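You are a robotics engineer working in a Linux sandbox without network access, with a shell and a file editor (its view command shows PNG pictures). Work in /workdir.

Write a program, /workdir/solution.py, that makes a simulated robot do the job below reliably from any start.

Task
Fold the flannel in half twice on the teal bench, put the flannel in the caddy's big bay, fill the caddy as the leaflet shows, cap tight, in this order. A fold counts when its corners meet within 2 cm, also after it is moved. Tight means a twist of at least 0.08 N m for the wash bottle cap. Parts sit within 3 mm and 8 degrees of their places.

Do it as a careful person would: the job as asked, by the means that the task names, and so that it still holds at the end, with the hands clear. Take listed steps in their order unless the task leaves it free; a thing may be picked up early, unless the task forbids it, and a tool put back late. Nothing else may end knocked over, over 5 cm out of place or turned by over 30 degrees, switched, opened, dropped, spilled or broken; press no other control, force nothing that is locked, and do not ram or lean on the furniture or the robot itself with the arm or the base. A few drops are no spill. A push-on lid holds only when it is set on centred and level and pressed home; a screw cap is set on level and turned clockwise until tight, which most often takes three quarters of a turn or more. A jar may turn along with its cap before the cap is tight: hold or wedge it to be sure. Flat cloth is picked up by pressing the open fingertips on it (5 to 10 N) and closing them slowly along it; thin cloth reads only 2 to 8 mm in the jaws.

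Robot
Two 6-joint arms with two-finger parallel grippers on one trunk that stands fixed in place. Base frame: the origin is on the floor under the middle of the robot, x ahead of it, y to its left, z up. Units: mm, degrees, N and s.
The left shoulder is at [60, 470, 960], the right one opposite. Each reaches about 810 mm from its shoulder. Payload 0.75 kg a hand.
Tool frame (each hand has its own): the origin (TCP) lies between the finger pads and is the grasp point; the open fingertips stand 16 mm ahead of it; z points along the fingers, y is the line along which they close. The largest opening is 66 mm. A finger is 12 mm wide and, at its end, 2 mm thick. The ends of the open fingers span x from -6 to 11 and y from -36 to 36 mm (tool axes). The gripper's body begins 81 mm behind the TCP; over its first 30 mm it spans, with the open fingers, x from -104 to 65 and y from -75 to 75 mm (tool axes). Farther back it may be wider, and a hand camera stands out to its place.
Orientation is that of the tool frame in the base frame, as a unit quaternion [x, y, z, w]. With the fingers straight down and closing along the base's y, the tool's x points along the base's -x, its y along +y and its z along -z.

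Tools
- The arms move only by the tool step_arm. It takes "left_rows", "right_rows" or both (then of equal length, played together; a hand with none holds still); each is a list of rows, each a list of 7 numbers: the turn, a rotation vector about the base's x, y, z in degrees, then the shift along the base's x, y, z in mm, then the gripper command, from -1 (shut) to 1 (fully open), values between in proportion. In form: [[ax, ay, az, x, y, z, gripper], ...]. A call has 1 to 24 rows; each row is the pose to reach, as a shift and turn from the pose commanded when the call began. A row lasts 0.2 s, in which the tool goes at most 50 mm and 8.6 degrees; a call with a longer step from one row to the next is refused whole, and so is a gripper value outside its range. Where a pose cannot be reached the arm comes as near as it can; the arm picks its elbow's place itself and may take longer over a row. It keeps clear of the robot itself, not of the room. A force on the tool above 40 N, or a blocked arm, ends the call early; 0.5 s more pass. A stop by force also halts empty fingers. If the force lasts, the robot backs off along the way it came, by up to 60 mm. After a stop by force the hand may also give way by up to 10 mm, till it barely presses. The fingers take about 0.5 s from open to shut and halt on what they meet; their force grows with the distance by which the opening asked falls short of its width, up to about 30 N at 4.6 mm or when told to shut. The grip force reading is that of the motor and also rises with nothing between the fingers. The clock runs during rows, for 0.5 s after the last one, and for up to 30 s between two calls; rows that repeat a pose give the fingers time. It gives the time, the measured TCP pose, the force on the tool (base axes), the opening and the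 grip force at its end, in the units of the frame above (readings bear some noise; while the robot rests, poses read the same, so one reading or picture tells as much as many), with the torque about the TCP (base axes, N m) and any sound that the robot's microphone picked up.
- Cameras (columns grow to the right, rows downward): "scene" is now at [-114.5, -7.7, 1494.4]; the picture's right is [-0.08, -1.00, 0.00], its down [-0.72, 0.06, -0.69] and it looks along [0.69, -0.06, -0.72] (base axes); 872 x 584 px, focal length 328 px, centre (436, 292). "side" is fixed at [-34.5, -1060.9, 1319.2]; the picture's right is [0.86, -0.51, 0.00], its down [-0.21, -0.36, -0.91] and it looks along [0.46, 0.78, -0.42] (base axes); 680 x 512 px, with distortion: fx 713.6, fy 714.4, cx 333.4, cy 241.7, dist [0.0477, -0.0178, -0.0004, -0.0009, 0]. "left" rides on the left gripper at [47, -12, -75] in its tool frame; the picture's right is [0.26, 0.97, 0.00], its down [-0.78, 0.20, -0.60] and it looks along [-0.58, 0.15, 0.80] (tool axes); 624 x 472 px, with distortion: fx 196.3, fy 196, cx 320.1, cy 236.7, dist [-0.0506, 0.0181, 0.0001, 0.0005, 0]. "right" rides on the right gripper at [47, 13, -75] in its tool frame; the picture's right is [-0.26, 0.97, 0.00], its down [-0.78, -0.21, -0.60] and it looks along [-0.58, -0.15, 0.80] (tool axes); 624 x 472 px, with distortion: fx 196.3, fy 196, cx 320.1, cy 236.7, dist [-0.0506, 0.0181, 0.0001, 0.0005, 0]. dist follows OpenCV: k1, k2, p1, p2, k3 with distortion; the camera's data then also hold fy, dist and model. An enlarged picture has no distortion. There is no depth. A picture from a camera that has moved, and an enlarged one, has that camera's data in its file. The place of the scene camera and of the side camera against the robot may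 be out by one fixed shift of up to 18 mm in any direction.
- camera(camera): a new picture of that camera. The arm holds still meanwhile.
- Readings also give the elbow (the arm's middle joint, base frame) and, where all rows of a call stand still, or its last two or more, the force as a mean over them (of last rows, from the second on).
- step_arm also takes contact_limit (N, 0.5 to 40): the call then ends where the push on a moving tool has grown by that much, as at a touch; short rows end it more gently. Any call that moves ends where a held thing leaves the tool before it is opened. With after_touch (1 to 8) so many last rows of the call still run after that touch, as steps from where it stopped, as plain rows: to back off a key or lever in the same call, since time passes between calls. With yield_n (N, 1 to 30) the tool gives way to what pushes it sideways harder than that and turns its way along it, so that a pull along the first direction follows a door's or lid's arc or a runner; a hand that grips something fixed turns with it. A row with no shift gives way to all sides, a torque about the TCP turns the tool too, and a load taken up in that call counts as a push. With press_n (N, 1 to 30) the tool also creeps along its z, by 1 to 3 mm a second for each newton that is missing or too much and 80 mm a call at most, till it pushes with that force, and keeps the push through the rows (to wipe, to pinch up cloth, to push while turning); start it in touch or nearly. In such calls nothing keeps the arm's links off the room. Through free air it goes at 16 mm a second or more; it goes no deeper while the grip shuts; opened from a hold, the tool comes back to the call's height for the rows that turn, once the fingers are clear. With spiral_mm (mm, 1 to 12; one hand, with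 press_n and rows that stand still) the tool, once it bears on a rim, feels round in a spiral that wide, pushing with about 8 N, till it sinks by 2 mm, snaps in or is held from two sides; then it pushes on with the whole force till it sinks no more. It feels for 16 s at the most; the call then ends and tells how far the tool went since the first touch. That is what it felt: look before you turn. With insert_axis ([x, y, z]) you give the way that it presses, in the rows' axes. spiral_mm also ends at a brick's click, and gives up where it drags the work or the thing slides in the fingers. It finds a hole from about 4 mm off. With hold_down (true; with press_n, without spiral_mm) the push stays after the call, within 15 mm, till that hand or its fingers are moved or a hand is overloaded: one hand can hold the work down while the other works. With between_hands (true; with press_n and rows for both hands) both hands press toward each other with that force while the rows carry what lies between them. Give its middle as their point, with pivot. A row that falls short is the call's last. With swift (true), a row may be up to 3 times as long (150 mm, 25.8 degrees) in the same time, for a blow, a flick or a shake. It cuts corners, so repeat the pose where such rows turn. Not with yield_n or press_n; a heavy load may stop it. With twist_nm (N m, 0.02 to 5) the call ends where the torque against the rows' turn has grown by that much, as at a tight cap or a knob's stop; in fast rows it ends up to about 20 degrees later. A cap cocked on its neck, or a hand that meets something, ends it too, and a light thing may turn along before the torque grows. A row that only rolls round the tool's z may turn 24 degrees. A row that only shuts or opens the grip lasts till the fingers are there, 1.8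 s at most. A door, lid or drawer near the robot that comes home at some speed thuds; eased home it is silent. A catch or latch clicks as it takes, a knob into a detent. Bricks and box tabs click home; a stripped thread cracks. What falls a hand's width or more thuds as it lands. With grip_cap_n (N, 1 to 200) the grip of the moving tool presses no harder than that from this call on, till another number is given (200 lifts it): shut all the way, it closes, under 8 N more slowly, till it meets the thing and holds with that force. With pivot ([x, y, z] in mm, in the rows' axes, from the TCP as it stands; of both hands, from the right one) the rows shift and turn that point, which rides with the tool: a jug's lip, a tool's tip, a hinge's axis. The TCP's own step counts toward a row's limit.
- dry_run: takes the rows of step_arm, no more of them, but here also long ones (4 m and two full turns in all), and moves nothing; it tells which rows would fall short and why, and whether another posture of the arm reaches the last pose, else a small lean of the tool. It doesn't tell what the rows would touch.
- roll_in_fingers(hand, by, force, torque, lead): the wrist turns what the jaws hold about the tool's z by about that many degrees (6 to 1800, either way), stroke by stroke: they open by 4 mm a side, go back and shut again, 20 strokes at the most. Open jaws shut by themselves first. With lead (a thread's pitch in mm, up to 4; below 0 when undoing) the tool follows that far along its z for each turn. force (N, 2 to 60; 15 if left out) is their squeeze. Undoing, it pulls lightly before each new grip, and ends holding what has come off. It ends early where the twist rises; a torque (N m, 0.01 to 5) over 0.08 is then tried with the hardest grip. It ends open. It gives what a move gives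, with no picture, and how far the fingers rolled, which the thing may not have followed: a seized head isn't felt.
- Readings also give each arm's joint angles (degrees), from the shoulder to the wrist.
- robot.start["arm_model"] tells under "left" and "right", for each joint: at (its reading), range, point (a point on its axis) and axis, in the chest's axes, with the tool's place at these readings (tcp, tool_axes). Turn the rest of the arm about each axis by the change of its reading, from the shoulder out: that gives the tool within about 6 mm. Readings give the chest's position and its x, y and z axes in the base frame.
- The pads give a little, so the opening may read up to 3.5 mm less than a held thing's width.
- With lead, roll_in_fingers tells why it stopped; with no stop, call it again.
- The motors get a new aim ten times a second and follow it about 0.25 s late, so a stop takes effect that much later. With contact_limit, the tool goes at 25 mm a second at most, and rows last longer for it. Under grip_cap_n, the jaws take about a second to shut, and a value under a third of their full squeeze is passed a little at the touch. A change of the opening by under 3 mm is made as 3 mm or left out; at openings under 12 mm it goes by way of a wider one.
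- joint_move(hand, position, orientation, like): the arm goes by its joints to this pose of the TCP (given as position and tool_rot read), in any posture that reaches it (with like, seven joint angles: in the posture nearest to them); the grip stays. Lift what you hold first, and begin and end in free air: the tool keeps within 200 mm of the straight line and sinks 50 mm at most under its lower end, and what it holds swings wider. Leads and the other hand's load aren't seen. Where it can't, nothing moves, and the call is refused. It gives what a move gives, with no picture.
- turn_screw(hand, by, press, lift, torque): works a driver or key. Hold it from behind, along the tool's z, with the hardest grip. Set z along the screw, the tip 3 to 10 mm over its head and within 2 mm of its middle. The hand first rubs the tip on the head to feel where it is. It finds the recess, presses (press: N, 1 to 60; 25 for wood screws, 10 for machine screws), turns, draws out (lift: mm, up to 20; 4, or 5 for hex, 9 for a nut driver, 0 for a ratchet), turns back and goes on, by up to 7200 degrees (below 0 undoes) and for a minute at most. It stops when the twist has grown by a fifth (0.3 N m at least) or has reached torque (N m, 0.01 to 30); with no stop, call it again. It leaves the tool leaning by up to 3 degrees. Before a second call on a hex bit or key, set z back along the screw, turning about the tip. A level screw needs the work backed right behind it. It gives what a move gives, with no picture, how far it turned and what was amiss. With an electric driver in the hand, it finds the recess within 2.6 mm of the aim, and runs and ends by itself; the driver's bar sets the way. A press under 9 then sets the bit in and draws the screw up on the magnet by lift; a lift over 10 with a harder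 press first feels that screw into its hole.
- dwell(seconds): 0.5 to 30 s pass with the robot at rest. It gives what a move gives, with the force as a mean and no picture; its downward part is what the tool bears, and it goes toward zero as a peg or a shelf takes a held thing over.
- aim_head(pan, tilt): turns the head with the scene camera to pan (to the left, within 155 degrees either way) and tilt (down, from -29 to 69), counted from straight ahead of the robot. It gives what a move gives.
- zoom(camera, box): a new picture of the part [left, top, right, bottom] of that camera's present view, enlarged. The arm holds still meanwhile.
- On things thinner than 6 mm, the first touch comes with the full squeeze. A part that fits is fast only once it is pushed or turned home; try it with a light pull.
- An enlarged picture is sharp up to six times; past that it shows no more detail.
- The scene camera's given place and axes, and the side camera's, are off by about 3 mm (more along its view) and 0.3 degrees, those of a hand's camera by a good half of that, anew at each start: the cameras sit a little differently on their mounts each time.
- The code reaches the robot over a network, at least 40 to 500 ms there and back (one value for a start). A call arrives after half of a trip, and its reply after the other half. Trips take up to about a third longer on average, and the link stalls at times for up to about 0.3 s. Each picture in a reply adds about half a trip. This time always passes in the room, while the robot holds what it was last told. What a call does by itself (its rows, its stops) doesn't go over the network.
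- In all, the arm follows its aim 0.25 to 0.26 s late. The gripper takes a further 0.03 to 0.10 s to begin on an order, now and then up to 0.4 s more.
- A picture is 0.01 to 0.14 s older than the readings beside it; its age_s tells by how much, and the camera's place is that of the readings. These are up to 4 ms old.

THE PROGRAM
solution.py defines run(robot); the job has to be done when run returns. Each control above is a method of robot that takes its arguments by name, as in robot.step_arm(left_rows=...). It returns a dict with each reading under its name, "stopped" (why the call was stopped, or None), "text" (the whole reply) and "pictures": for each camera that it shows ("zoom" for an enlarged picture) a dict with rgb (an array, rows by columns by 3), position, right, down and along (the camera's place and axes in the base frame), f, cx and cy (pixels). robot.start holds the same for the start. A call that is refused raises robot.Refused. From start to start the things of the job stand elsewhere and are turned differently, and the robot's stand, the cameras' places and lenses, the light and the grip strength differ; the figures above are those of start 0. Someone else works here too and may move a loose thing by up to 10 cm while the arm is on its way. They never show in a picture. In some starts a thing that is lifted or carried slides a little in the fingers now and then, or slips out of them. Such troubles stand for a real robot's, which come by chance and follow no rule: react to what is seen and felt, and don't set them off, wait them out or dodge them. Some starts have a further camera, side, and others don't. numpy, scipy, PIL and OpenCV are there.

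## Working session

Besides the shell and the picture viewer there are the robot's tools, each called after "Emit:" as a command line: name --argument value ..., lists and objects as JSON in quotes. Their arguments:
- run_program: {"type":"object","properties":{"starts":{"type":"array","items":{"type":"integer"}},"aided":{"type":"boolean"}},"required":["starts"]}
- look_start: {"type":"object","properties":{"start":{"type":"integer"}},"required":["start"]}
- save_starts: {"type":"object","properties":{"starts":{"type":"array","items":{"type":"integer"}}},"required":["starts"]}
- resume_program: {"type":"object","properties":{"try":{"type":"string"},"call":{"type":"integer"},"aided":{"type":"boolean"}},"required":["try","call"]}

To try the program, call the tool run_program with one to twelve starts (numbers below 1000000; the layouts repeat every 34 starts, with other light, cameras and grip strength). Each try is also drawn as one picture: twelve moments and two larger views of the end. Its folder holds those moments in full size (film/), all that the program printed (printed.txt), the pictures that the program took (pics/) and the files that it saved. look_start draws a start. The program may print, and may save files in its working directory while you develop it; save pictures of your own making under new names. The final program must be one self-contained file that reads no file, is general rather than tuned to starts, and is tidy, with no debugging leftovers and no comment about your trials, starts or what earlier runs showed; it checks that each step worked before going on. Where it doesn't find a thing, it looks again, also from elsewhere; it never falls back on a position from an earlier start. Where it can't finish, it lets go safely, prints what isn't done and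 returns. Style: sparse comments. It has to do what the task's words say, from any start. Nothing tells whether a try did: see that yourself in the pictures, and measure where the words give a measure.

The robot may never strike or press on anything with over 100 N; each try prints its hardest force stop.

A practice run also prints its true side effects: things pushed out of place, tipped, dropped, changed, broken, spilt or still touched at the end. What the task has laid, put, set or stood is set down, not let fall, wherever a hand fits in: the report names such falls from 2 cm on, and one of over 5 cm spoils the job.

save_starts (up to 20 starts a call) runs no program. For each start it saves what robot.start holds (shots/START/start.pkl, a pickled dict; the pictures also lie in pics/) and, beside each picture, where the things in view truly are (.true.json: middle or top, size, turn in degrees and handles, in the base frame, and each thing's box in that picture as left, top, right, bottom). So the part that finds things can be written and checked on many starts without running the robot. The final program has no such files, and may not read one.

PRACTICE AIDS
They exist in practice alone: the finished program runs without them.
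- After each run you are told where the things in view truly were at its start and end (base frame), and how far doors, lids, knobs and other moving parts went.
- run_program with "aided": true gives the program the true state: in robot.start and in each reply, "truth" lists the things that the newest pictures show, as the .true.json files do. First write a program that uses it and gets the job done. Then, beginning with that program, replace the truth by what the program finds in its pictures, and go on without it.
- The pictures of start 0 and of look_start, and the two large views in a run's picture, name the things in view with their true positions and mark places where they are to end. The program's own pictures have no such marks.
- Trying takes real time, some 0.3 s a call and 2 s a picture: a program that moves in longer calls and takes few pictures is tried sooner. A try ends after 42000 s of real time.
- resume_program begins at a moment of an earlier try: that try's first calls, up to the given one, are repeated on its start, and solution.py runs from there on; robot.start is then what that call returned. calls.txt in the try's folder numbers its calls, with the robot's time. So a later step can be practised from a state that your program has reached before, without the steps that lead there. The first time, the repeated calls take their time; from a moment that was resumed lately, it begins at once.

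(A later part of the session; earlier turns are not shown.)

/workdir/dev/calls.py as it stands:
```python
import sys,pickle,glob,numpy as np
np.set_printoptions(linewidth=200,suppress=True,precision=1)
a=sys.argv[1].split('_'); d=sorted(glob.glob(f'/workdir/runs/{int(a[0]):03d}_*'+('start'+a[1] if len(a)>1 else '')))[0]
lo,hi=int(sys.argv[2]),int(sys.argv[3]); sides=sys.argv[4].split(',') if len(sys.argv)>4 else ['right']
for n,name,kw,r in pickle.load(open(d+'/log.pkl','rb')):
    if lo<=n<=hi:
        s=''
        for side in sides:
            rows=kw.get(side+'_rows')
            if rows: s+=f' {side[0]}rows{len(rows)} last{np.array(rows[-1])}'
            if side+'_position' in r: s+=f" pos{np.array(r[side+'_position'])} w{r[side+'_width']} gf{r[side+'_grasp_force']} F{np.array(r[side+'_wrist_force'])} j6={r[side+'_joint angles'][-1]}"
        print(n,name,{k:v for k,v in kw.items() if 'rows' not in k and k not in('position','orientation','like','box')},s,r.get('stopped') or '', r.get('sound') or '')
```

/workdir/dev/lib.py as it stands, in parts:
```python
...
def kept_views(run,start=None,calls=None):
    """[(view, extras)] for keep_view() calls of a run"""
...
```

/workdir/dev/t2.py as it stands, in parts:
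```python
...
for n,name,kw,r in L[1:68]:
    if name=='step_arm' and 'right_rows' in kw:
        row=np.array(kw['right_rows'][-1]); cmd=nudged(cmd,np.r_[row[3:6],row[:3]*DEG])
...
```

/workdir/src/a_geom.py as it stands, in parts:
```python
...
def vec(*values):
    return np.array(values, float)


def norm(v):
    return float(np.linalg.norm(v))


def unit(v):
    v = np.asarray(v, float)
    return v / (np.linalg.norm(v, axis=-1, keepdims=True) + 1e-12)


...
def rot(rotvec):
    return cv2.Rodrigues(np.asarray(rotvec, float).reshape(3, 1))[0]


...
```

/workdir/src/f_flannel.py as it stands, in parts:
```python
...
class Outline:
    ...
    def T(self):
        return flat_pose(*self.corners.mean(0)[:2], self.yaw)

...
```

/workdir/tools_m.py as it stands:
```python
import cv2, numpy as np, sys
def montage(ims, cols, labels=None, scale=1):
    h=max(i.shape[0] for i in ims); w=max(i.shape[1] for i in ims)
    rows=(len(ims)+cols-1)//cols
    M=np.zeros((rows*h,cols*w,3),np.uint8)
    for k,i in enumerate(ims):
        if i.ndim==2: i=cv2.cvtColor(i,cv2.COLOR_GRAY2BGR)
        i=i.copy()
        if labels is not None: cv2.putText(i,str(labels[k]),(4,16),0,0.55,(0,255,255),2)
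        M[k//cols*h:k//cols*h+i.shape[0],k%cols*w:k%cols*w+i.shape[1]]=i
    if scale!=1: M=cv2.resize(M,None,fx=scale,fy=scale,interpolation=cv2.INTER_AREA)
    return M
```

```bash
cd /workdir; cat src/p_parts.py
```

```text
# ---------------------------------------------------------------- the parts

PAD = vec(3.5, 0, 11)
# The ways to hold each kind: height of the pads, width, whether it is round there, squeeze, and a cost.
HOLDS = {
    "weight": [(29, 28, True, 30, 0)],
    "adapter": [(9.5, 38, True, 20, 0)],
    "stylus brush": [(27.5, 24.6, True, 15, 0)],
    "velvet brush": [(22, 34, False, 20, 0)],
    "bottle": [(48, 36, False, 15, 0), (72, 16, True, 20, 35)],
    "cap": [(9.5, 27, True, 12, 0)],
}
# The leaflet's steps: part, its place and turn in the caddy, and the height of what it has to pass over.
SEATS = [("weight", SHORT_PEG, 0, 30.5), ("adapter", TALL_PEG, 0, 42.5), ("adapter", TALL_PEG + 18 * UP, 0, 42.5),
         ("stylus brush", SOCKET, 0, 28), ("velvet brush", LONG_FRAME, 90, RIM), ("bottle", SQUARE_FRAME, 0, 28)]
CAP_ON, CAP_TRAVEL = 73.0, 6.0


class Part:
    def __init__(self, name):
        self.name, self.T, self.seat, self.fallen = name, None, None, False

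    @property
    def kind(self):
        return KINDS[self.name]


class Parts(Bench):
    """Finds the loose parts and moves them with the right hand."""

    def __init__(self, robot):
        super().__init__(robot)
        self.parts = [Part(name) for name in KINDS for _ in range(2 if name == "adapter" else 1)]

    def known(self, but=None):
        for part in self.parts:
            if part.seat is not None:
                part.T = self.caddy @ part.seat
        return [part for part in self.parts if part.T is not None and part is not but]

    def solids(self, but=None):
        room = [Solid(flat_pose(self.right.error[6] - 115, 0), 300, 700, -100, 95), self.leaflet]
        return room + caddy_solids(self.caddy) + [s for part in self.known(but) for s in part_solids(part.kind, part.T)]

    # Finding

    def take_stock(self, view, low, high):
        """Brings the places of the loose parts up to date from a view of the bench within these bounds."""
        view = copy.copy(view)
        view.hide(apply(self.caddy, box_corners((-165, -103, 0), (165, 103, RIM))), 1)
        for part in self.known():
            if part.seat is not None:
                view.hide(apply(part.T, part.kind.points), 2)
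        for name, kind in KINDS.items():
            loose = [part for part in self.parts if part.name == name and part.seat is None]
            hits = spot_parts(view, kind, low, high) if loose else []
            if kind.turn < 180 and any(part.fallen for part in loose):
                hits += spot_parts(view, kind, low, high, lying=True, most=3)
            for score, fit in sorted(hits, key=lambda hit: -hit[0] - 1.5 * hit[1].share):
                if loose and view.sees(view.project(apply(fit.T, kind.middle)), 0):
                    note('  stock', name, score, fit.share, fit.count, fit.T[:3, 3], fit.T[:3, 2])  #dev
                    part = min(loose, key=lambda part: 25 if part.T is None else norm((part.T - fit.T)[:2, 3]))
                    loose.remove(part)
                    part.T = shifted(fit.T, UP * (BENCH - apply(fit.T, kind.points)[:, 2].min()))
                    view.hide(apply(fit.T, kind.points), 2)

    def outlooks(self, near=None):
        """Views of the bench, with their bounds: from the hand about a place, from the head, then from all over."""
        arm = self.right
        low, high = self.area + vec(-220, -520, 0), self.area + vec(330, -40, 0)
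        spots = [low + (high - low) * vec(a, b, 0) for a, b in ((0.6, 0.75), (0.25, 0.75), (0.25, 0.3), (0.7, 0.3))]
        for spot in ([] if near is None else [near]) + [None] + spots + [self.caddy[:3, 3]]:
            if spot is None:
                self.park(arm)
                yield self.scene(box_corners(low, high + 40 * UP)), low, high
                continue
            way, far = arm.bearing(spot), norm((spot - arm.shoulder)[:2])
            p = arm.shoulder + toward(way) * np.clip(far + 55, 260, 570)
            self.travel(hand_pose(vec(*p[:2], BENCH + 160), way, np.clip((far - 480) / 6, 0, 40)), width=OPEN)
            yield arm.look(np.r_[ring(150, 0), ring(110, 70)] + vec(*spot[:2], BENCH)), spot - 150, spot + 150

    def search(self, wanted, near=None):
        """Looks about until these parts are found. Returns whether they are."""
        for view, low, high in self.outlooks(near):
            keep_view(view, what='search', low=low, high=high)  #dev
            self.take_stock(view, low, high)
            if all(part.T is not None for part in wanted):
                return True
        return False

    def closely(self, part, doubt, view=None):
        """The pose of a part that is about where it is thought to be, as the hand sees it; else None."""
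        view = view or self.right.look(widened(apply(part.T, part.kind.box), 18 + doubt))
        for other in self.known(part):
            if norm(apply(other.T, other.kind.middle) - view.eye) < norm(apply(part.T, part.kind.middle) - view.eye):
                view.hide(apply(other.T, other.kind.points))
        fit, score, guess = max(((*locate(view, part.kind, T, standing_doubt(part.kind, T, doubt, 2, 1.5 * doubt)), T)
                                 for T in part.kind.either_way(part.T)), key=lambda hit: hit[0].share)
        note('  closely', part.name, score, fit.share, fit.count, gap(fit.T, part.T) / vec(1, 1, 1, DEG, DEG, DEG))  #dev
        keep_view(view, what='closely', name=part.name, T=fit.T, guess=part.T)  #dev
        return as_level_as(fit.T, guess) if fit.share > 0.5 and score > np.interp(fit.share, (0.6, 0.8), (0.35, 0.1)) else None

    def in_hand(self, part, view, held):
        """The pose of the held part in the tool frame, or None if it is not seen there."""
        guess = view.tool @ held
        axes = lever(guess[:3, 3] - apply(view.tool, PAD)) @ np.kron(np.eye(2), view.tool[:3, :3])
        for doubt in ((1, 0.4, 1.5, 0.8, 1.2, 0.8), (4, 0.6, 4, 2, 8, 3)):
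            fit, score = locate(view, part.kind, guess, axes @ np.diag(doubt * vec(1, 1, 1, DEG, DEG, DEG)))
            note('  in hand', part.name, score, fit.share, fit.count, gap(inv(view.tool) @ fit.T, held) / vec(1, 1, 1, DEG, DEG, DEG))  #dev
            keep_view(view, what='held', name=part.name, T=fit.T, guess=guess)  #dev
            if fit.share > 0.58 and fit.count > 30:
                return inv(view.tool) @ fit.T
        return None

    def caddy_in(self, view):
        """The caddy's pose as this view from the hand shows it."""
        for part in self.known():
            view.hide(apply(part.T, part.kind.points), 4)
        view.hide(apply(self.caddy, box_corners((-22, -93, 10), (155, 93, 24))))
        sigma = vec(2, 2, 2, 0.3 * DEG, 0.3 * DEG, 0.5 * DEG)
        fit = fit_caddy(view, self.caddy, np.diag(sigma ** 2))
        note('  caddy', fit.share, fit.count, gap(fit.T, self.caddy) / vec(1, 1, 1, DEG, DEG, DEG))  #dev
        if fit.share < 0.55 or fit.count < 60:
            return None
        self.caddy = flat_pose(*fit.T[:2, 3], heading(fit.T[:3, 0]))
        return fit.T

    # Planning

    def awkwardness(self, T):
        """A cost of this pose for the right arm; infinite if it is out of its range."""
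        arm = self.right
        roll = abs(wrap(facing_of(T) - arm.bearing(T[:3, 3])))
        stretch, bend = arm.stretch(T), arm.bend(T)
        if stretch > -3 or roll > 125 or bend > 115:
            return np.inf
        return roll / 15 + max(0, stretch + 25) / 4 + max(0, 22 - bend)

    def grasps(self, part):
        """Ways to take a part, cheapest first: cost, tool pose in the part's frame, hold."""
        ways = []
        for hold in HOLDS[part.name]:
            height, _, is_round, _, cost = hold
            if lies(part.T):
                foot = heading(-part.T[:3, 2])
                poses = [(lean / 10, inv(part.T) @ hand_pose(apply(part.T, UP * (height + 1.5)), foot + turn, lean, foot))
                         for turn in (0, 180) for lean in (45, 38, 52, 0)]
            else:
                poses = [(abs(lean) / 2 + 2 * abs(side) + 40 * bool(side),
                          hand_pose((0, 0, height + abs(lean) / 20), facing, lean) @ pose(R=rot((side * DEG, 0, 0))))
                         for facing in range(0, 360, 15 if is_round else part.kind.turn)
                         for lean in (0, 8, 16, 23, 30, 36, 42, 48, -8, -16)
                         for side in ((0,) if is_round else (0, -10, 10, -20, 20, -30, 30))]
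            ways += [(cost + more + self.awkwardness(part.T @ G @ pose(-PAD)), G @ pose(-PAD), hold) for more, G in poses]
        ways = [way for way in ways if way[0] < np.inf]
        solids = self.solids(part)
        for hold in HOLDS[part.name]:
            chosen = [k for k, way in enumerate(ways) if way[2] is hold]
            if chosen:
                poses = [part.T @ ways[k][1] @ pose((0, 0, -back)) for k in chosen for back in (0, 25)]
                room = clearance(poses, hand_points(min(hold[1] + 18, OPEN)), solids).reshape(-1, 2).min(1)
                for k, free in zip(chosen, room):
                    ways[k] = (ways[k][0] + crowding(free), *ways[k][1:])
        return sorted((way for way in ways if way[0] < np.inf), key=lambda way: way[0])

    def placings(self, part, held, width, target):
        """The cheapest way to have the held part at this pose, or at one that looks the same: cost and pose."""
        turns = [target @ flat_pose(0, 0, yaw, 0) for yaw in range(0, 360, part.kind.turn or 15)]
        poses = [T @ inv(held) for T in turns]
        costs = [self.awkwardness(T) + self.awkwardness(shifted(T, 40 * UP)) if T[2, 2] < -0.55 else np.inf for T in poses]
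        room = clearance(poses, hand_points(width + 10), self.solids(part))
        return min(((cost / 2 + crowding(free), T) for cost, free, T in zip(costs, room, turns)), key=lambda way: way[0])

    def travel(self, T, load=None, arm=None, **options):
        """Takes a hand up, over everything and down to T. load: points of what it holds, in its frame."""
        arm = arm or self.right
        arm.sync()
        points = hand_points(arm.width) if load is None else np.r_[hand_points(arm.width), load]
        solids = self.solids() + [Solid(flat_pose(0, 0), 2000, 2000, -100, 20 if load is not None else 85)]
        for height in range(0, 260, 10):
            ends = [arm.raised(end, height) for end in (arm.aim, T)]
            way = arm.arc(*ends, 25)
            if clearance(way, points, solids).min() >= 14:
                break
        arm.go(ends[0], *arm.arc(*ends)[1:], T, **options)

    # Handling

    def pick(self, part, target, near=None):
        """Takes a part so that it can be brought to the target. Returns its pose in the hand, and the hold."""
        arm = self.right
        for _ in range(6):
            if part.T is None and not self.search([part], near):
                raise Trouble(f"the {part.name} was not found")
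            ways = self.grasps(part)
            if not ways:
                raise Trouble(f"there is no way to take the {part.name}")
            cost, G, hold = min(((cost + min(self.placings(part, inv(G), hold[1], target)[0], 100), G, hold)
                                 for cost, G, hold in ways[:25]), key=lambda way: way[0])
            note('pick', part.name, cost, 'tilt', 180 - tilt_of(G), 'facing', facing_of(part.T @ G), hold)  #dev
            opening, near = min(hold[1] + 18, OPEN), apply(part.T, part.kind.middle)
            above = max(part.kind.height - hold[0], 15 * lies(part.T)) + 14
            self.travel(part.T @ G @ pose((0, 0, -above - 30)), width=opening)
            planned, part.T = part.T, self.closely(part, 6)
            if part.T is None or norm(gap(part.T, planned) * vec(1, 1, 0, 0, 0, 40)) > 15:
                continue
            arm.go(part.T @ G @ pose((0, 0, -above)), speed=80, trim=True)
            planned, part.T = part.T, self.closely(part, 2)
            if part.T is None or norm(gap(part.T, planned)[3:]) > 0.5:
                continue
            arm.go(part.T @ G, speed=50, trim=True)
            arm.settle(part.T @ G, PAD, within=1.2, depth=1.5, turn=2.0, tries=4)
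            held = inv(arm.T) @ part.T
            arm.set_width(hold[1] + 5)
            arm.set_width(0, grip_cap_n=hold[3])
            note('  gripped', arm.width, float(arm.value('grasp_force')), gap(held, inv(G))[:3])  #dev
            if abs(arm.width - hold[1] + 1) < 4:
                return shifted(held, vec(0, -apply(held, UP * hold[0])[1], 0)), hold
            self.let_go(part, hold)
        raise Trouble(f"the {part.name} could not be picked up")

    def let_go(self, part, hold):
        arm = self.right
        arm.set_width(min(hold[1] + 9, OPEN), 2)
        arm.go(arm.aim @ pose((0, 0, -(part.kind.height - hold[0] + 25))), speed=60)

    def held_now(self, part, held, around):
        """Looks at the held part and at these points. Returns the view, and the part's pose in the hand."""
        arm = self.right
        view = arm.look(np.r_[apply(arm.T @ held, widened(part.kind.box, 8)), around])
        seen = self.in_hand(part, view, held)
        if seen is None and arm.width < 10:
            raise Stopped("the fingers hold nothing")
        held = held if seen is None else seen
        view.hide(apply(view.tool @ held, part.kind.points), 5)
        return view, held

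    def insert(self, part, held, hold, seat, top):
        """Brings the held part over its seat, lowers it and lets go once it has gone in; else sets it down."""
        arm = self.right
        cost, target = self.placings(part, held, hold[1], self.caddy @ seat)
        if cost == np.inf or not hold[2] and abs(held[1, 2]) > 0.1:
            return self.set_down(part, held, hold)
        seat = inv(self.caddy) @ target
        over = top - seat[2, 3]
        self.travel(shifted(target, UP * (over + 12)) @ inv(held), apply(held, part.kind.points[::7]), speed=130)
        for _ in range(5):
            view, held = self.held_now(part, held, apply(target, ring(80, 0)))
            caddy = self.caddy_in(view)
            if caddy is None:
                caddy = self.regain_caddy(part, held)
                self.travel(shifted(caddy @ seat, UP * (over + 12)) @ inv(held), apply(held, part.kind.points[::7]))
            target = caddy @ seat
            foot, ready = held[:3, 3], shifted(target, UP * (over + 3)) @ inv(held)
            arm.go(ready, speed=40, trim=True)
            arm.settle(ready, foot, within=1.0, depth=1.5, turn=1.2)
            if norm((apply(arm.T, foot) - target[:3, 3])[:2]) > 4:
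                continue
            arm.go(shifted(target, UP * max(over - 8, -1)) @ inv(held), speed=25, trim=True)
            note('  entered', apply(arm.T, foot) - target[:3, 3], over, arm.value('wrist_force'))  #dev
            if apply(arm.T, foot)[2] - target[2, 3] < over - 4:
                arm.go(shifted(target, -2 * UP) @ inv(held), speed=35)
                note('  down', apply(arm.T, foot) - target[:3, 3], arm.value('wrist_force'))  #dev
                if np.abs(apply(arm.T, foot) - target[:3, 3]).max() < 4:
                    part.seat = seat
                    return self.let_go(part, hold)
            arm.go(shifted(target, UP * (over + 7)) @ inv(held), speed=40)
        self.set_down(part, held, hold)

    def regain_caddy(self, part, held):
        """With a part in the hand: finds the caddy again in a wide view, or else with the scene camera."""
        view = self.right.look()
        view.hide(apply(view.tool @ held, part.kind.points), 5)
        caddy = self.caddy_in(view)
        if caddy is None:
            self.find_caddy()
        return self.caddy if caddy is None else caddy

    def set_down(self, part, held, hold):
        """Puts the held part on a free place of the bench where it is easy to take up again."""
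        arm, kind, solids = self.right, part.kind, self.solids(part)
        spots = self.area + lattice((-120, -350, 0), (160, -170, 0), 20)
        room = np.min([solid.distance(spots + 10 * UP) for solid in solids], 0)
        spot = spots[np.argmax(np.minimum(room, 90) - abs(np.linalg.norm((spots - arm.shoulder)[:, :2], axis=1) - 400) / 8)]
        rest = np.eye(4)
        if lies(arm.T @ held):
            up = (arm.T @ held)[2, :3]
            rest = kind.on_side @ pose(R=rot(UP * (180 - heading(up)) * DEG))
        turns = [flat_pose(*spot[:2], arm.bearing(spot) + yaw) @ rest for yaw in range(-180, 180, 15)]
        room = clearance([T @ inv(held) for T in turns], hand_points(hold[1] + 10), solids)
        target = turns[np.argmin([self.awkwardness(T @ inv(held)) + min(crowding(free), 500)
                                  + 15 * T[:3, 2] @ toward(arm.bearing(spot)) for T, free in zip(turns, room)])]
        note('set down', part.name, spot)  #dev
        self.travel(shifted(target, 20 * UP) @ inv(held), apply(held, kind.points[::7]), speed=130)
        held = self.held_now(part, held, ring(50, 0) + spot)[1]
        arm.go(shifted(target, 6 * UP) @ inv(held), speed=40, trim=True)
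        arm.go(shifted(target, -2 * UP) @ inv(held), speed=25, trim=True)
        part.T, part.fallen = target, True
        self.let_go(part, hold)

    def seated(self, part):
        """How far over its seat the part is seen to stand; None if it is not seen there."""
        self.known()
        view = self.right.look(np.r_[apply(part.T, part.kind.box), apply(self.caddy @ part.seat, ring(80, 0))])
        caddy = self.caddy_in(copy.copy(view))
        part.T = (self.caddy if caddy is None else caddy) @ part.seat
        planned, seen = part.T, self.closely(part, 2, view)
        if seen is None or norm((seen - planned)[:2, 3]) > 3:
            return None
        return seen[2, 3] - planned[2, 3]

    def put(self, name, seat, top):
        """Puts a part of this kind in a seat of the caddy, and sees that it is there."""
        arm, near = self.right, None
        part = min((part for part in self.parts if part.name == name and part.seat is None), key=lambda part: part.T is None)
        for _ in range(8):
            try:
                held, hold = self.pick(part, self.caddy @ seat, near)
                part.T = None
                arm.go(arm.raised(arm.aim, arm.aim[2, 3] - BENCH + 15), speed=50)
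                self.insert(part, held, hold, seat, top)
            except Stopped as stop:
                note('STOPPED', name, stop)  #dev
                near, part.T, part.seat, part.fallen = apply(arm.T, PAD), None, None, True
                arm.set_width(min(HOLDS[name][0][1] + 12, OPEN))
                arm.go(arm.aim @ pose((0, 0, -45)), speed=60)
                continue
            if part.seat is not None:
                rise = self.seated(part)
                note('SEATED', name, rise)  #dev
                if rise is not None and -6 < rise < 3.5:
                    return part
                part.seat = None
        raise Trouble(f"the {name} could not be put in its place")

    # The cap

    def about(self, cap, roll):
        middle = apply(cap.T, 8 * UP)
        return hand_pose(middle, self.right.bearing(middle) + roll) @ pose((-1.5, 0, -PAD[2]))

    def twist(self, cap, by, step):
        """Grips the cap from above and turns it clockwise. Returns whether it resisted."""
        arm, resisted = self.right, False
        turns = np.arange(by / 2, -by / 2 - 0.1, -step)
        arm.go(*(self.about(cap, turn) for turn in np.linspace(arm.roll, turns[0], 4)[1:]), width=42, speed=120)
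        arm.settle(self.about(cap, turns[0]), PAD, within=1.0, depth=1.5, turn=1.2)
        arm.set_width(32)
        arm.set_width(0, grip_cap_n=17)
        try:
            if abs(arm.width - 25.5) < 3:
                arm.follow([self.about(cap, turn) for turn in turns[1:]], twist_nm=0.12)
        except Stopped as stop:
            resisted = "torque" in str(stop)
        note('  twist', by, resisted, turns[0] - arm.roll, arm.width, arm.value('wrist_torque'), arm.value('wrist_force'))  #dev
        arm.set_width(42)
        arm.sync()
        return resisted

    def unhooked(self, cap):
        """How high the cap stands. One that is caught on a fingertip comes free as the loose jaws roll round it."""
        arm, low = self.right, cap.T
        for roll in (40, 60, 80, None):
            rise = self.seated(cap)
            if rise is not None or roll is None:
                return rise
            cap.T = low
            arm.set_width(31)
            arm.go(self.about(cap, arm.roll + roll * np.sign(0.5 - arm.roll)), speed=60)
            arm.set_width(42, 2)

    def screw_down(self, cap):
        """Turns the cap until it is down on the bottle and twice in a row resists the twist."""
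        arm = self.right
        self.known()
        arm.go(hand_pose(apply(cap.T, 45 * UP), arm.facing), width=42, speed=80)
        rise, stops = self.seated(cap), 0
        for _ in range(14):
            if rise is None or stops == 2:
                break
            cap.T = shifted(cap.T, rise * UP)
            stops = stops + 1 if self.twist(cap, *((45, 2.5) if stops else (230, 4.8))) else 0
            rise = self.unhooked(cap)
            note('CAP', rise, stops, [(t['yaw'], t['foot_top_z'][0], t['centre']) for n in ('wash bottle cap', 'record wash bottle') for t in true_thing(self.robot, n)])  #dev
        arm.go(shifted(arm.aim, 40 * UP), speed=60)
        return stops == 2 and rise is not None and rise < -CAP_TRAVEL / 2

    def fill(self):
        self.search(self.parts)
        for name, at, yaw, top in SEATS:
            self.put(name, pose(at) @ flat_pose(0, 0, yaw, 0), top)
            checkpoint(self, 'part%d' % sum(p.seat is not None for p in self.parts))  #dev

    def cap_bottle(self):
        bottle = next(part for part in self.parts if part.name == "bottle")
        cap = self.put("cap", bottle.seat @ pose((0, 0, CAP_ON)), FLOOR + bottle.kind.height)
        checkpoint(self, 'capon')  #dev
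        if not self.screw_down(cap):
            raise Trouble("the cap is not screwed tight")


def crowding(free):
    return np.inf if free < 2.5 else max(0, 12 - free) ** 2 / 3
```

```bash
cd /workdir; cat dev/nt.sh; awk -F'[][ ]' '$2>=300' runs/058_start7/notes.txt | grep -v settle | cut -c1-230 | head -90
```

```text
#!/bin/bash
# nt.sh RUN_start [grep -v pattern]
d=$(ls -d /workdir/runs/$(printf %03d ${1%_*})_start${1#*_})
cat $d/notes.txt | sed 's/^\[\([0-9]*\) [0-9]*s\] */\1 /; s/array(//g; s/[(),]//g; s/  */ /g' | tr -d "'" | grep -Ev "${2:-^zzz}" | grep -Ev '^ |^$' | cut -c1-190
[300 507s]   gripped 33.30 17.70 [0.8  0.68 0.8 ]
[303 512s]   in hand velvet brush 0.83 0.85 242 [-0.53 -0.43 -1.2   0.33  0.03  0.1 ]
[303 512s]   caddy 0.85 122 [-0.03  0.73 -0.48  0.03  0.14  0.12]
[306 516s]   entered [-0.54  0.32  1.4 ] 9.00 [-3.2 -9.8  1.4]
[307 516s]   down [-0.78  0.32 -1.91] [-1.3 -2.3  2. ]
[310 519s]   caddy 0.80 142 [ 0.37 -0.01 -0.04  0.04  0.14 -0.09]
[310 519s]   closely velvet brush 0.42 0.91 307 [-0.28  0.84 -0.62  0.    0.02 -0.08]
[310 519s] SEATED velvet brush -0.93
[310 519s] CHECKPOINT part5
[310 519s] pick bottle 4.48 tilt 0.00 facing 74.77 (48, 36, False, 15, 0)
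[312 524s]   closely bottle 0.78 0.87 237 [ 0.71  0.6  -2.47  0.48  0.1  -1.19]
[314 526s]   closely bottle 0.89 0.84 254 [-0.17 -1.16  1.95  0.1   0.07  0.02]
[317 530s]   gripped 34.90 15.00 [ 1.   -0.07  0.82]
[319 534s] STOP stopped in row 7 (right hand): the held thing left the tool; the commanded pose is now the measured one
[319 534s] STOPPED bottle stopped in row 7 (right hand): the held thing left the tool; the commanded pose is now the measured one
[324 540s]   stock stand 0.83 0.98 87 [ 496.68 -237.21  739.71] [0.01 0.01 1.  ]
[326 544s]   stock bottle 0.74 0.89 138 [ 365.63 -238.84  758.27] [-0.85  0.52 -0.  ]
[326 544s]   stock stand 0.91 0.99 113 [ 496.61 -236.79  739.88] [ 0. -0.  1.]
[326 544s]   stock cap 0.78 0.96 45 [ 670.83 -216.2   740.01] [ 0.01 -0.    1.  ]
[326 544s] pick bottle 132.24 tilt 90.08 facing -31.61 (48, 36, False, 15, 0)
[328 549s]   closely bottle 0.78 0.88 204 [-0.92 -0.39 -0.13 -0.01 -0.04  0.05]
[330 551s]   closely bottle 0.81 0.86 207 [ 0.06  0.11 -0.06  0.01 -0.09  0.11]
[333 555s]   gripped 34.90 14.80 [ 0.21 -0.61 -0.26]
[334 556s] set down bottle [ 447.27 -361.88  740.  ]
[336 559s]   in hand bottle 0.65 0.67 168 [-1.53  0.02 -0.17  0.01 -0.71 -0.6 ]
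[340 565s] pick bottle 7.10 tilt 38.00 facing 15.60 (48, 36, False, 15, 0)
[342 569s]   closely bottle 1.00 0.83 262 [ 1.19  0.78 -1.56  0.26 -0.37 -0.2 ]
[344 571s]   closely bottle 0.83 0.87 283 [-0.53 -0.18  0.16  0.19 -0.33  0.01]
[347 575s]   gripped 34.90 14.20 [ 0.69 -0.22 -0.22]
[351 580s]   in hand bottle 0.95 0.94 154 [-0.11 -0.15 -0.54 -0.67  0.14 -0.01]
[351 580s]   caddy 0.68 51 [ 0.26 -0.27 -0.97  0.04 -0.07  0.23]
[352 580s]   caddy 0.81 44 [-0.51 -0.22 -0.94  0.03 -0.03  0.14]
[357 587s] survey 0.62 0.81 802 [386.45 -74.47 740.21] [-0.    0.01 -0.78]
[366 599s]   in hand bottle 0.97 0.84 136 [ 1.18 -0.02  1.56 -0.24  1.    0.2 ]
[366 599s] Traceback (most recent call last):
[366 599s] END wall 1133.13 cpu 47.02
```

```bash
cd /workdir; cat dev/kv.py; cat dev/fits.py; cat dev/lib.py; ls runs/058_start7 | head -30; ls runs/058_start7/film
```

```text
# kv.py RUN_start cols width calls...   montage of kept views
from lib import *
r,s=sys.argv[1].split('_'); cols,w=int(sys.argv[2]),int(sys.argv[3])
sel=sys.argv[4:]
calls=[int(a) for a in sel if a.isdigit()] or None; whats=[a for a in sel if not a.isdigit()]
ims=[];names=[]
for v,k in kept_views(int(r),int(s),calls):
    if whats and k.get('what') not in whats: continue
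    im=bgr(v.rgb)
    for key,col in (('guess',(255,0,0)),('seen',(0,255,0)),('marks',(0,255,255)),('ends',(255,0,255)),('lines',(255,255,255))):
        p=k.get(key)
        if p is not None and np.shape(p)[-1]==3:
            for u in v.project(np.reshape(p,(-1,3))): cv2.circle(im,tuple(int(a) for a in u),1 if key=='lines' else 4,col,-1)
    ims.append(cv2.resize(im,(w,int(w*.7)),interpolation=cv2.INTER_AREA)); names.append(k['file'][-7:-4]+' '+str(k.get('what')))
save(montage(ims,cols,names,1.0)); print(len(ims))
"""fits.py cols W RUN_start:call,call ... : overlays of kept fits (green) and their guesses (red)"""
exec(open('/workdir/dev/lib.py').read())
cols=int(sys.argv[1]); W=int(sys.argv[2]); V=[]
for spec in sys.argv[3:]:
    a,calls=spec.split(':'); a=a.split('_'); calls=[int(c) for c in calls.split(',')]
    V+=[(v,x) for v,x in kept_views(int(a[0]),int(a[1]),calls) if 'T' in x]
ims=[];labs=[]
for v,x in V:
    kind=KINDS[x['name']]; px=outline_of(kind.pieces,v,x['T'],4)[1]; allp=v.project(apply(x['T'],kind.points))
    c=(allp.min(0)+allp.max(0))/2; h=max(np.ptp(allp,axis=0))*float(os.environ.get('Z',.7))+6; box=np.clip(np.r_[c-h,c+h],0,np.r_[v.size,v.size]).astype(int)
    K=W/max(box[2:]-box[:2]); rgb=v.rgb.copy(); rgb[v.hidden]=rgb[v.hidden]*.8+(20,0,20); v.rgb=(255*(rgb/255.)**.75).astype(np.uint8)
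    im=dots(v,outline_of(kind.pieces,v,x['guess'],9)[1],K,box,col=(0,0,255)); im=dots(v,px[::2],K,box,im,col=(0,255,0)); out=np.zeros((W+1,W+1,3),np.uint8); out[:im.shape[0],:im.shape[1]]=im; ims.append(out); labs.append(os.path.basename(x['file'])[5:8]+x['what'])
save(montage(ims,cols,labs,1.0))
import sys,glob,os,json,pickle,time
sys.path.insert(0,'/workdir')
from tools_m import montage
for _f in sorted(glob.glob('/workdir/src/[a-y]_*.py')): exec(compile(open(_f).read(),_f,'exec'))
np.set_printoptions(linewidth=200,suppress=True,precision=2)
def load_pic(path):
    d=json.load(open(path[:-4]+'.json')); d['rgb']=np.ascontiguousarray(cv2.imread(path)[...,::-1]); return d
def shot(k): return pickle.load(open(f'/workdir/shots/{k}/start.pkl','rb'))
def truth(k):
    T={}
    for f in glob.glob(f'/workdir/shots/{k}/pics/*.true.json'):
        for th in json.load(open(f))['things']: T[(th['name'],tuple(th.get('centre',th.get('top'))))]=th
    return list(T.values())
def save(im,name='a'): cv2.imwrite(f'/workdir/tmp/{name}.png',im)
def bgr(a): return np.ascontiguousarray(np.clip(a,0,255).astype(np.uint8)[...,::-1])
def dots(view,px,K=2,box=None,im=None,col=(255,255,255)):
    box=np.array(box if box is not None else [0,0,*view.size]).astype(int)
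    if im is None: im=cv2.resize(bgr(view.rgb[box[1]:box[3],box[0]:box[2]]),None,fx=K,fy=K,interpolation=cv2.INTER_CUBIC)
    for u in px: cv2.circle(im,tuple(int(a) for a in (u-box[:2]+.5)*K),1,col,-1)
    return im
def note(*a): print(*a)
def load_log(run):
    d=glob.glob(f'/workdir/runs/{run:03d}_*')[0]
    return d,pickle.load(open(d+'/log.pkl','rb'))
def keep_view(*a,**k): pass
def checkpoint(*a): pass
def cloth_note(*a,**k): pass
class Fake:
    pass
def run_dir(run,start=None): return sorted(glob.glob(f'/workdir/runs/{run:03d}_*'+('start%d'%start if start is not None else '')))[0]
def kept_views(run,start=None,calls=None):
    """[(view, extras)] for keep_view() calls of a run"""
    d=run_dir(run,start); pics={}
    for f in glob.glob(d+'/pics/*.png'):
        j=json.load(open(f[:-4]+'.json')); pics[f]=j
    out=[]
    for f in sorted(glob.glob(d+'/view_*.pkl')):
        if calls is not None and int(f[-7:-4]) not in calls: continue
        k=pickle.load(open(f,'rb')); v=View.__new__(View); v.__dict__.update(k.pop('view')[1])
        if 'jpg' in v.__dict__:
            import zlib
            v.rgb=cv2.imdecode(v.__dict__.pop('jpg'),1); v.hidden=np.unpackbits(np.frombuffer(zlib.decompress(v.hidden),np.uint8))[:v.rgb[...,0].size].reshape(v.rgb.shape[:2])>0
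        if 'rgb' not in v.__dict__:
            g=min(pics,key=lambda g:norm(np.array(pics[g]['position'])-v.told[:3,3])+abs(pics[g]['f']-v.f[0])+abs(pics[g]['cx']-.5-v.c[0]))
            v.rgb=np.ascontiguousarray(cv2.imread(g)[...,::-1])
        if 'hidden' not in v.__dict__: v.hidden=np.zeros(v.rgb.shape[:2],bool)
        k['file']=f; out.append((v,k))
    return out
calls.txt
ck_beside.pkl
ck_cal.pkl
ck_fold1.pkl
ck_fold2.pkl
ck_over1.pkl
ck_over2.pkl
ck_part1.pkl
ck_part2.pkl
ck_part3.pkl
ck_part4.pkl
ck_part5.pkl
ck_stowed.pkl
ck_turned.pkl
film
film.png
log.pkl
notes.txt
pics
printed.txt
solution.py
view_032.pkl
view_041.pkl
view_045.pkl
view_046.pkl
view_056.pkl
view_057.pkl
view_059.pkl
view_060.pkl
view_061.pkl
00_0s.png
01_19s.png
02_55s.png
03_81s.png
04_108s.png
05_133s.png
06_186s.png
07_237s.png
08_299s.png
09_378s.png
10_531s.png
11_599s.png
```

```bash
cd /workdir; cat runs/058_start7/printed.txt | tail -20; grep -A14 "Traceback" runs/058_start7/notes.txt | cut -c1-150; cd dev; python calls.py 058_7 316 323 right 2>&1 | cut -c1-250; python kv.py 058_7 3 520 324 326 351 366
```

```text
 __init__
    self.cov = np.linalg.inv(self.info + prior)
                             ^^^^^^^^^
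AttributeError: 'Fit' object has no attribute 'info'

[366 599s] Traceback (most recent call last):
  File "solution.py", line 2172, in run
    experiment(restore(robot, st) if st else Job(robot))
    ~~~~~~~~~~^^^^^^^^^^^^^^^^^^^^^^^^^^^^^^^^^^^^^^^^^^
  File "solution.py", line 2194, in experiment
    job.do(job.steps()[job.caddy is not None:])
    ~~~~~~^^^^^^^^^^^^^^^^^^^^^^^^^^^^^^^^^^^^^
  File "solution.py", line 2090, in do
    step()
    ~~~~^^
  File "solution.py", line 1656, in fill
    self.put(name, pose(at) @ flat_pose(0, 0, yaw, 0), top)
    ~~~~~~~~^^^^^^^^^^^^^^^^^^^^^^^^^^^^^^^^^^^^^^^^^^^^^^^
  File "solution.py", line 1586, in put
    self.insert(part, held, hold, seat, top)
316 step_arm {}  rrows1 last[0.  0.  0.  0.  0.  0.  0.2] pos[ 383.6 -218.6  800.9] w41.3 gf0.1 F[1.  1.5 1.7] j6=-35.5  
317 step_arm {'grip_cap_n': 15}  rrows1 last[ 0.  0.  0.  0.  0.  0. -1.] pos[ 383.7 -218.7  800.8] w34.9 gf15.0 F[2.4 3.3 4.4] j6=-35.6  
318 step_arm {}  rrows2 last[ 1.1 -1.4  0.   5.7  4.3 27.9 -1. ] pos[ 382.4 -219.9  815.2] w34.9 gf14.6 F[-1.2  0.3 -4.2] j6=-35.8  
319 step_arm {}  rrows15 last[  -1.1    1.5   15.9 -137.8   88.5   14.3   -1. ] pos[ 328.2 -172.9  874. ] w0.0 gf16.9 F[1.  0.8 0.5] j6=-32.7 stopped in row 7 (right hand): the held thing left the tool; the commanded pose is now the measured one 
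320 step_arm {}  rrows1 last[0.  0.  0.  0.  0.  0.  0.5] pos[ 327.9 -172.6  874. ] w47.6 gf0.0 F[ 0.  -0.2 -0.2] j6=-32.7  
321 step_arm {}  rrows7 last[ 0.7 -0.6 -0.2  1.1 -0.5 51.7  0.5] pos[ 326.9 -175.2  917.9] w47.6 gf0.0 F[-0.2  0.  -4.1] j6=-32.4  
322 joint_move {'hand': 'right'}  pos[ 327.2 -175.1  918. ] w47.6 gf0.0 F[ 0.2 -0.2 -0.4] j6=-32.4  
323 step_arm {}  rrows7 last[  0.4   1.4 -33.8  40.6  38.  -15.8   1. ] pos[ 365.5 -137.6  902.1] w65.6 gf0.0 F[-5.3 -7.2 -0.2] j6=0.3  
4
```

View /workdir/tmp/a.png

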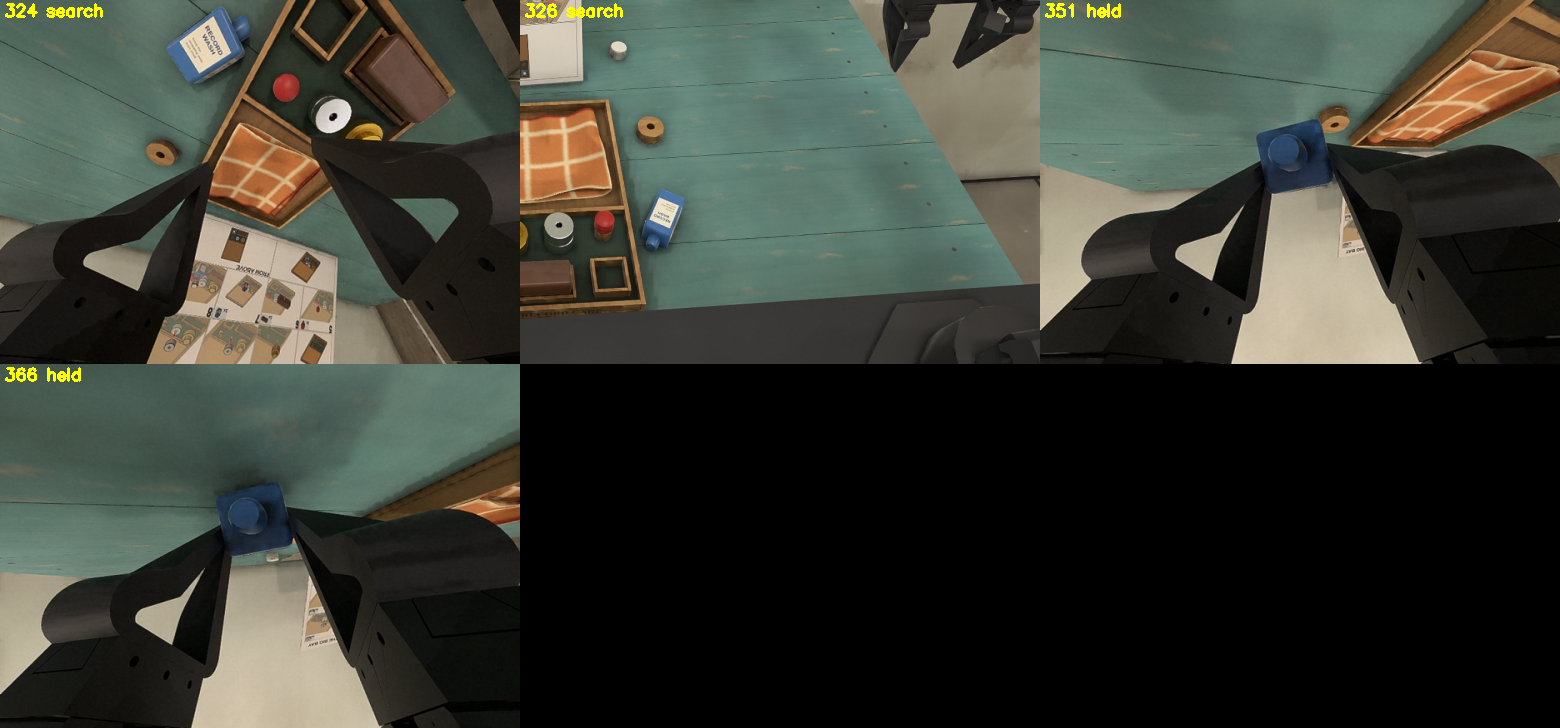

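```bash
cd /workdir/dev; cat > /tmp/x.py <<'E'
from lib import *
log=pickle.load(open('/workdir/runs/058_start7/log.pkl','rb'))
for n,name,kw,r in log:
    if 345<=n<=366:
        x,y,z,w=unit(r['right_tool_rot']); R=rot(unit(vec(x,y,z))*2*np.arctan2(norm(vec(x,y,z)),w))
        print(n,name,np.round(r['right_position']),'z',R[:,2],'x',R[:,0],r['right_width'],r['right_joint angles'], r.get('stopped'))
for v,k in kept_views(58,7,[342,351,366]):
    print(k['what'],k['T'][:3,3],k['T'][:3,2], v.T[:3,2], v.tool[:3,3], v.tool[:3,2])
E
PYTHONPATH=. python /tmp/x.py
```

```text
Traceback (most recent call last):
  File "/tmp/x.py", line 1, in <module>
    from lib import *
  File "/workdir/dev/lib.py", line 3, in <module>
    from tools_m import montage
  File "/workdir/tools_m.py", line 1, in <module>
    import cv2, numpy as np, sys
ModuleNotFoundError: No module named 'cv2'
```

View /workdir/runs/058_start7/film/11_599s.png

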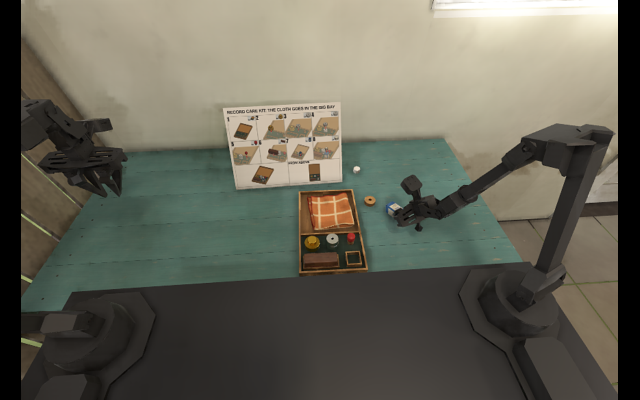

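```bash
cd /workdir/dev; cp /tmp/x.py x.py; python x.py; grep -A28 "Traceback" ../runs/058_start7/notes.txt | tail -16 | cut -c1-150
```

```text
345 step_arm [ 426. -368.  768.] z [ 0.76  0.2  -0.61] x [-0.6  -0.14 -0.79] 53.9 [16.0, 30.2, 0.0, 146.1, 1.1, -48.4, 1.0] None
346 step_arm [ 426. -368.  767.] z [ 0.76  0.2  -0.61] x [-0.6  -0.15 -0.79] 41.0 [16.0, 30.3, 0.0, 145.9, 1.1, -48.4, 0.6] None
347 step_arm [ 427. -368.  767.] z [ 0.77  0.2  -0.61] x [-0.59 -0.14 -0.79] 34.9 [16.0, 30.6, 0.0, 145.9, 1.2, -48.8, 0.6] None
348 step_arm [ 425. -368.  781.] z [ 0.76  0.2  -0.62] x [-0.6  -0.14 -0.79] 34.9 [16.4, 26.6, 0.0, 146.9, 1.9, -45.4, 0.7] None
349 step_arm [ 410. -325.  861.] z [ 0.58  0.25 -0.78] x [-0.71 -0.33 -0.63] 34.9 [21.8, 2.6, 0.0, 140.6, -29.9, -2.6, 27.4] None
350 step_arm [ 410. -324.  862.] z [ 0.58  0.26 -0.77] x [-0.7  -0.34 -0.63] 34.9 [21.8, 2.6, 0.0, 140.6, -35.1, -2.9, 31.8] None
    ~~~~~~~~^^^^^^^^^^^^^^^^^^^^^^^^^^^^^^^^^^^^^^^^^^^^^^^
  File "solution.py", line 1586, in put
    self.insert(part, held, hold, seat, top)
    ~~~~~~~~~~~^^^^^^^^^^^^^^^^^^^^^^^^^^^^^
  File "solution.py", line 1514, in insert
    caddy = self.caddy_in(view)
  File "solution.py", line 1386, in caddy_in
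    fit = fit_caddy(view, self.caddy, np.diag(sigma ** 2))
  File "solution.py", line 736, in fit_caddy
    return Fit(view, T, cov, [])
  File "solution.py", line 630, in __init__
    self.cov = np.linalg.inv(self.info + prior)
                             ^^^^^^^^^
AttributeError: 'Fit' object has no attribute 'info'

[366 599s] END wall 1133.13 cpu 47.02Traceback (most recent call last):
  File "/workdir/dev/x.py", line 5, in <module>
    x,y,z,w=unit(r['right_tool_rot']); R=rot(unit(vec(x,y,z))*2*np.arctan2(norm(vec(x,y,z)),w))
                 ~^^^^^^^^^^^^^^^^^^
KeyError: 'right_tool_rot'
```

```bash
cd /workdir/dev; cat > x.py <<'E'
from lib import *
log=pickle.load(open('/workdir/runs/058_start7/log.pkl','rb'))
for n,name,kw,r in log:
    if 349<=n<=366 and 'right_tool_rot' in r:
        x,y,z,w=unit(r['right_tool_rot']); R=rot(unit(vec(x,y,z))*2*np.arctan2(norm(vec(x,y,z)),w))
        rows=kw.get('right_rows',[[]])
        print(n,name,len(rows),np.round(rows[-1]),np.round(r['right_position']),'z',R[:,2],r['right_joint angles'], r['text'][:260].replace('\n',' '))
E
python x.py
```

```text
349 step_arm 24 [ -74.   59.   58. -174.  245.   53.   -1.] [ 410. -325.  861.] z [ 0.58  0.25 -0.78] [21.8, 2.6, 0.0, 140.6, -29.9, -2.6, 27.4] clock: 578.8 left_position: [326.1, 457.9, 1041.9] left_tool_rot: [0.005, 1.0, 0.029, 0.006] left_wrist_force: [-0.5, -0.6, -0.2] left_wrist_torque: [0.01, 0.0, 0.0] left_width: 29.9 left_grasp_force: 0.0 left_joint angles: [5.1, -17.7, 0.0, 112.0, -3.3, 85.2,
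350 step_arm 2 [ 0.  0. -0. -0.  0. -3. -1.] [ 410. -324.  862.] z [ 0.58  0.26 -0.77] [21.8, 2.6, 0.0, 140.6, -35.1, -2.9, 31.8] clock: 579.8 left_position: [326.1, 457.9, 1041.9] left_tool_rot: [0.005, 1.0, 0.029, 0.006] left_wrist_force: [0.6, 0.4, 0.2] left_wrist_torque: [0.01, 0.01, -0.02] left_width: 29.9 left_grasp_force: 0.0 left_joint angles: [5.1, -17.7, 0.0, 112.0, -3.3, 85.2,
353 step_arm 5 [ 1. -0.  0.  2.  0. 88. -1.] [ 410. -325.  863.] z [ 0.57  0.26 -0.78] [21.8, 2.4, 0.0, 140.5, -37.6, -2.3, 34.6] clock: 581.6 left_position: [326.1, 457.9, 1041.9] left_tool_rot: [0.005, 1.0, 0.029, 0.006] left_wrist_force: [-0.4, 0.0, -0.2] left_wrist_torque: [-0.01, 0.01, -0.04] left_width: 29.9 left_grasp_force: 0.1 left_joint angles: [5.1, -17.7, 0.0, 112.0, -3.3, 85
354 step_arm 18 [  28.  -28.  -86.   71. -329.  118.   -1.] [ 484. -647.  980.] z [ 0.66 -0.58 -0.48] [-11.7, 0.6, 0.0, 127.2, 78.9, -26.4, -27.1] clock: 586.0 left_position: [326.1, 457.9, 1041.9] left_tool_rot: [0.005, 1.0, 0.029, 0.006] left_wrist_force: [-0.2, 0.0, 1.1] left_wrist_torque: [0.0, 0.0, -0.01] left_width: 29.9 left_grasp_force: 0.1 left_joint angles: [5.1, -17.7, 0.0, 112.0, -3.3, 85.2, 
355 aim_head 1 [] [ 485. -647.  980.] z [ 0.66 -0.58 -0.48] [-11.7, 0.6, 0.0, 127.1, 79.0, -26.4, -27.1] clock: 587.1 left_position: [326.1, 457.9, 1041.9] left_tool_rot: [0.005, 1.0, 0.029, 0.006] left_wrist_force: [0.1, 0.0, 0.2] left_wrist_torque: [0.03, -0.01, -0.01] left_width: 29.9 left_grasp_force: 0.1 left_joint angles: [5.1, -17.7, 0.0, 112.0, -3.3, 85.2
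358 step_arm 17 [ -30.   29.   86.  -73.  329. -206.   -1.] [ 415. -323.  787.] z [ 0.59  0.25 -0.76] [22.2, 19.5, 0.0, 141.3, -1.5, -20.9, -1.7] clock: 593.2 left_position: [326.1, 457.9, 1041.9] left_tool_rot: [0.005, 1.0, 0.029, 0.006] left_wrist_force: [-0.2, 0.3, -0.2] left_wrist_torque: [0.01, -0.02, 0.02] left_width: 29.9 left_grasp_force: 0.0 left_joint angles: [5.1, -17.7, 0.0, 112.0, -3.3, 85.
359 step_arm 2 [-0.  0.  0. -1.  1. -8. -1.] [ 414. -322.  781.] z [ 0.6   0.25 -0.76] [22.4, 21.0, 0.0, 141.3, -0.9, -22.7, -2.1] clock: 594.1 left_position: [326.1, 457.9, 1041.9] left_tool_rot: [0.005, 1.0, 0.029, 0.006] left_wrist_force: [-0.1, -0.2, 0.1] left_wrist_torque: [0.0, -0.01, -0.01] left_width: 29.9 left_grasp_force: 0.0 left_joint angles: [5.1, -17.7, 0.0, 112.0, -3.3, 85.
360 step_arm 1 [-0.  0.  0.  1.  1.  2. -1.] [ 414. -322.  780.] z [ 0.6   0.25 -0.76] [22.4, 21.1, 0.0, 141.3, -1.0, -22.6, -2.1] clock: 594.9 left_position: [326.1, 457.9, 1041.9] left_tool_rot: [0.005, 1.0, 0.029, 0.006] left_wrist_force: [0.4, -0.1, 0.6] left_wrist_torque: [-0.03, -0.02, -0.02] left_width: 29.9 left_grasp_force: 0.0 left_joint angles: [5.1, -17.7, 0.0, 112.0, -3.3, 85
361 step_arm 1 [-0.  0.  0. -0.  0.  0. -1.] [ 414. -321.  780.] z [ 0.6   0.26 -0.76] [22.4, 21.1, 0.0, 141.3, -1.8, -22.7, -2.1] clock: 595.7 left_position: [326.1, 457.9, 1041.9] left_tool_rot: [0.005, 1.0, 0.029, 0.006] left_wrist_force: [0.4, 0.3, -0.5] left_mean force: [0.16, 0.01, -0.26] left_wrist_torque: [0.03, 0.0, -0.03] left_width: 29.9 left_grasp_force: 0.1 left_joint angles:
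362 step_arm 1 [ 0. -0. -0.  0. -0. -0. -1.] [ 414. -321.  780.] z [ 0.6   0.26 -0.76] [22.4, 21.1, 0.0, 141.3, -1.8, -22.7, -2.1] clock: 596.5 left_position: [326.1, 457.9, 1041.9] left_tool_rot: [0.005, 1.0, 0.029, 0.006] left_wrist_force: [-0.4, 0.6, 0.1] left_mean force: [0.01, 0.14, -0.17] left_wrist_torque: [-0.03, 0.05, 0.04] left_width: 29.9 left_grasp_force: 0.2 left_joint angles
363 step_arm 1 [-0. -0.  0. -0.  0.  0. -1.] [ 414. -321.  780.] z [ 0.59  0.26 -0.76] [22.4, 21.1, 0.0, 141.3, -1.9, -22.7, -2.1] clock: 597.2 left_position: [326.1, 457.9, 1041.9] left_tool_rot: [0.005, 1.0, 0.029, 0.006] left_wrist_force: [-0.3, -1.8, -0.1] left_mean force: [0.01, -0.18, -0.09] left_wrist_torque: [-0.02, 0.01, -0.06] left_width: 29.9 left_grasp_force: 0.1 left_joint an
364 step_arm 1 [ 0.  0. -0.  0. -0. -0. -1.] [ 414. -321.  780.] z [ 0.59  0.26 -0.76] [22.4, 21.1, 0.0, 141.3, -1.9, -22.7, -2.1] clock: 598.0 left_position: [326.1, 457.9, 1041.9] left_tool_rot: [0.005, 1.0, 0.029, 0.006] left_wrist_force: [-0.4, 0.1, 0.6] left_mean force: [0.44, -0.2, -0.1] left_wrist_torque: [0.02, 0.01, 0.01] left_width: 29.9 left_grasp_force: 0.1 left_joint angles: 
365 step_arm 1 [ 0.  0. -0.  0.  0.  0. -1.] [ 414. -321.  780.] z [ 0.59  0.26 -0.76] [22.4, 21.1, 0.0, 141.3, -1.9, -22.7, -2.1] clock: 598.8 left_position: [326.1, 457.9, 1041.9] left_tool_rot: [0.005, 1.0, 0.029, 0.006] left_wrist_force: [0.6, -0.1, 0.6] left_mean force: [0.1, 0.09, 0.1] left_wrist_torque: [0.01, -0.01, 0.0] left_width: 29.9 left_grasp_force: 0.1 left_joint angles: [5
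```

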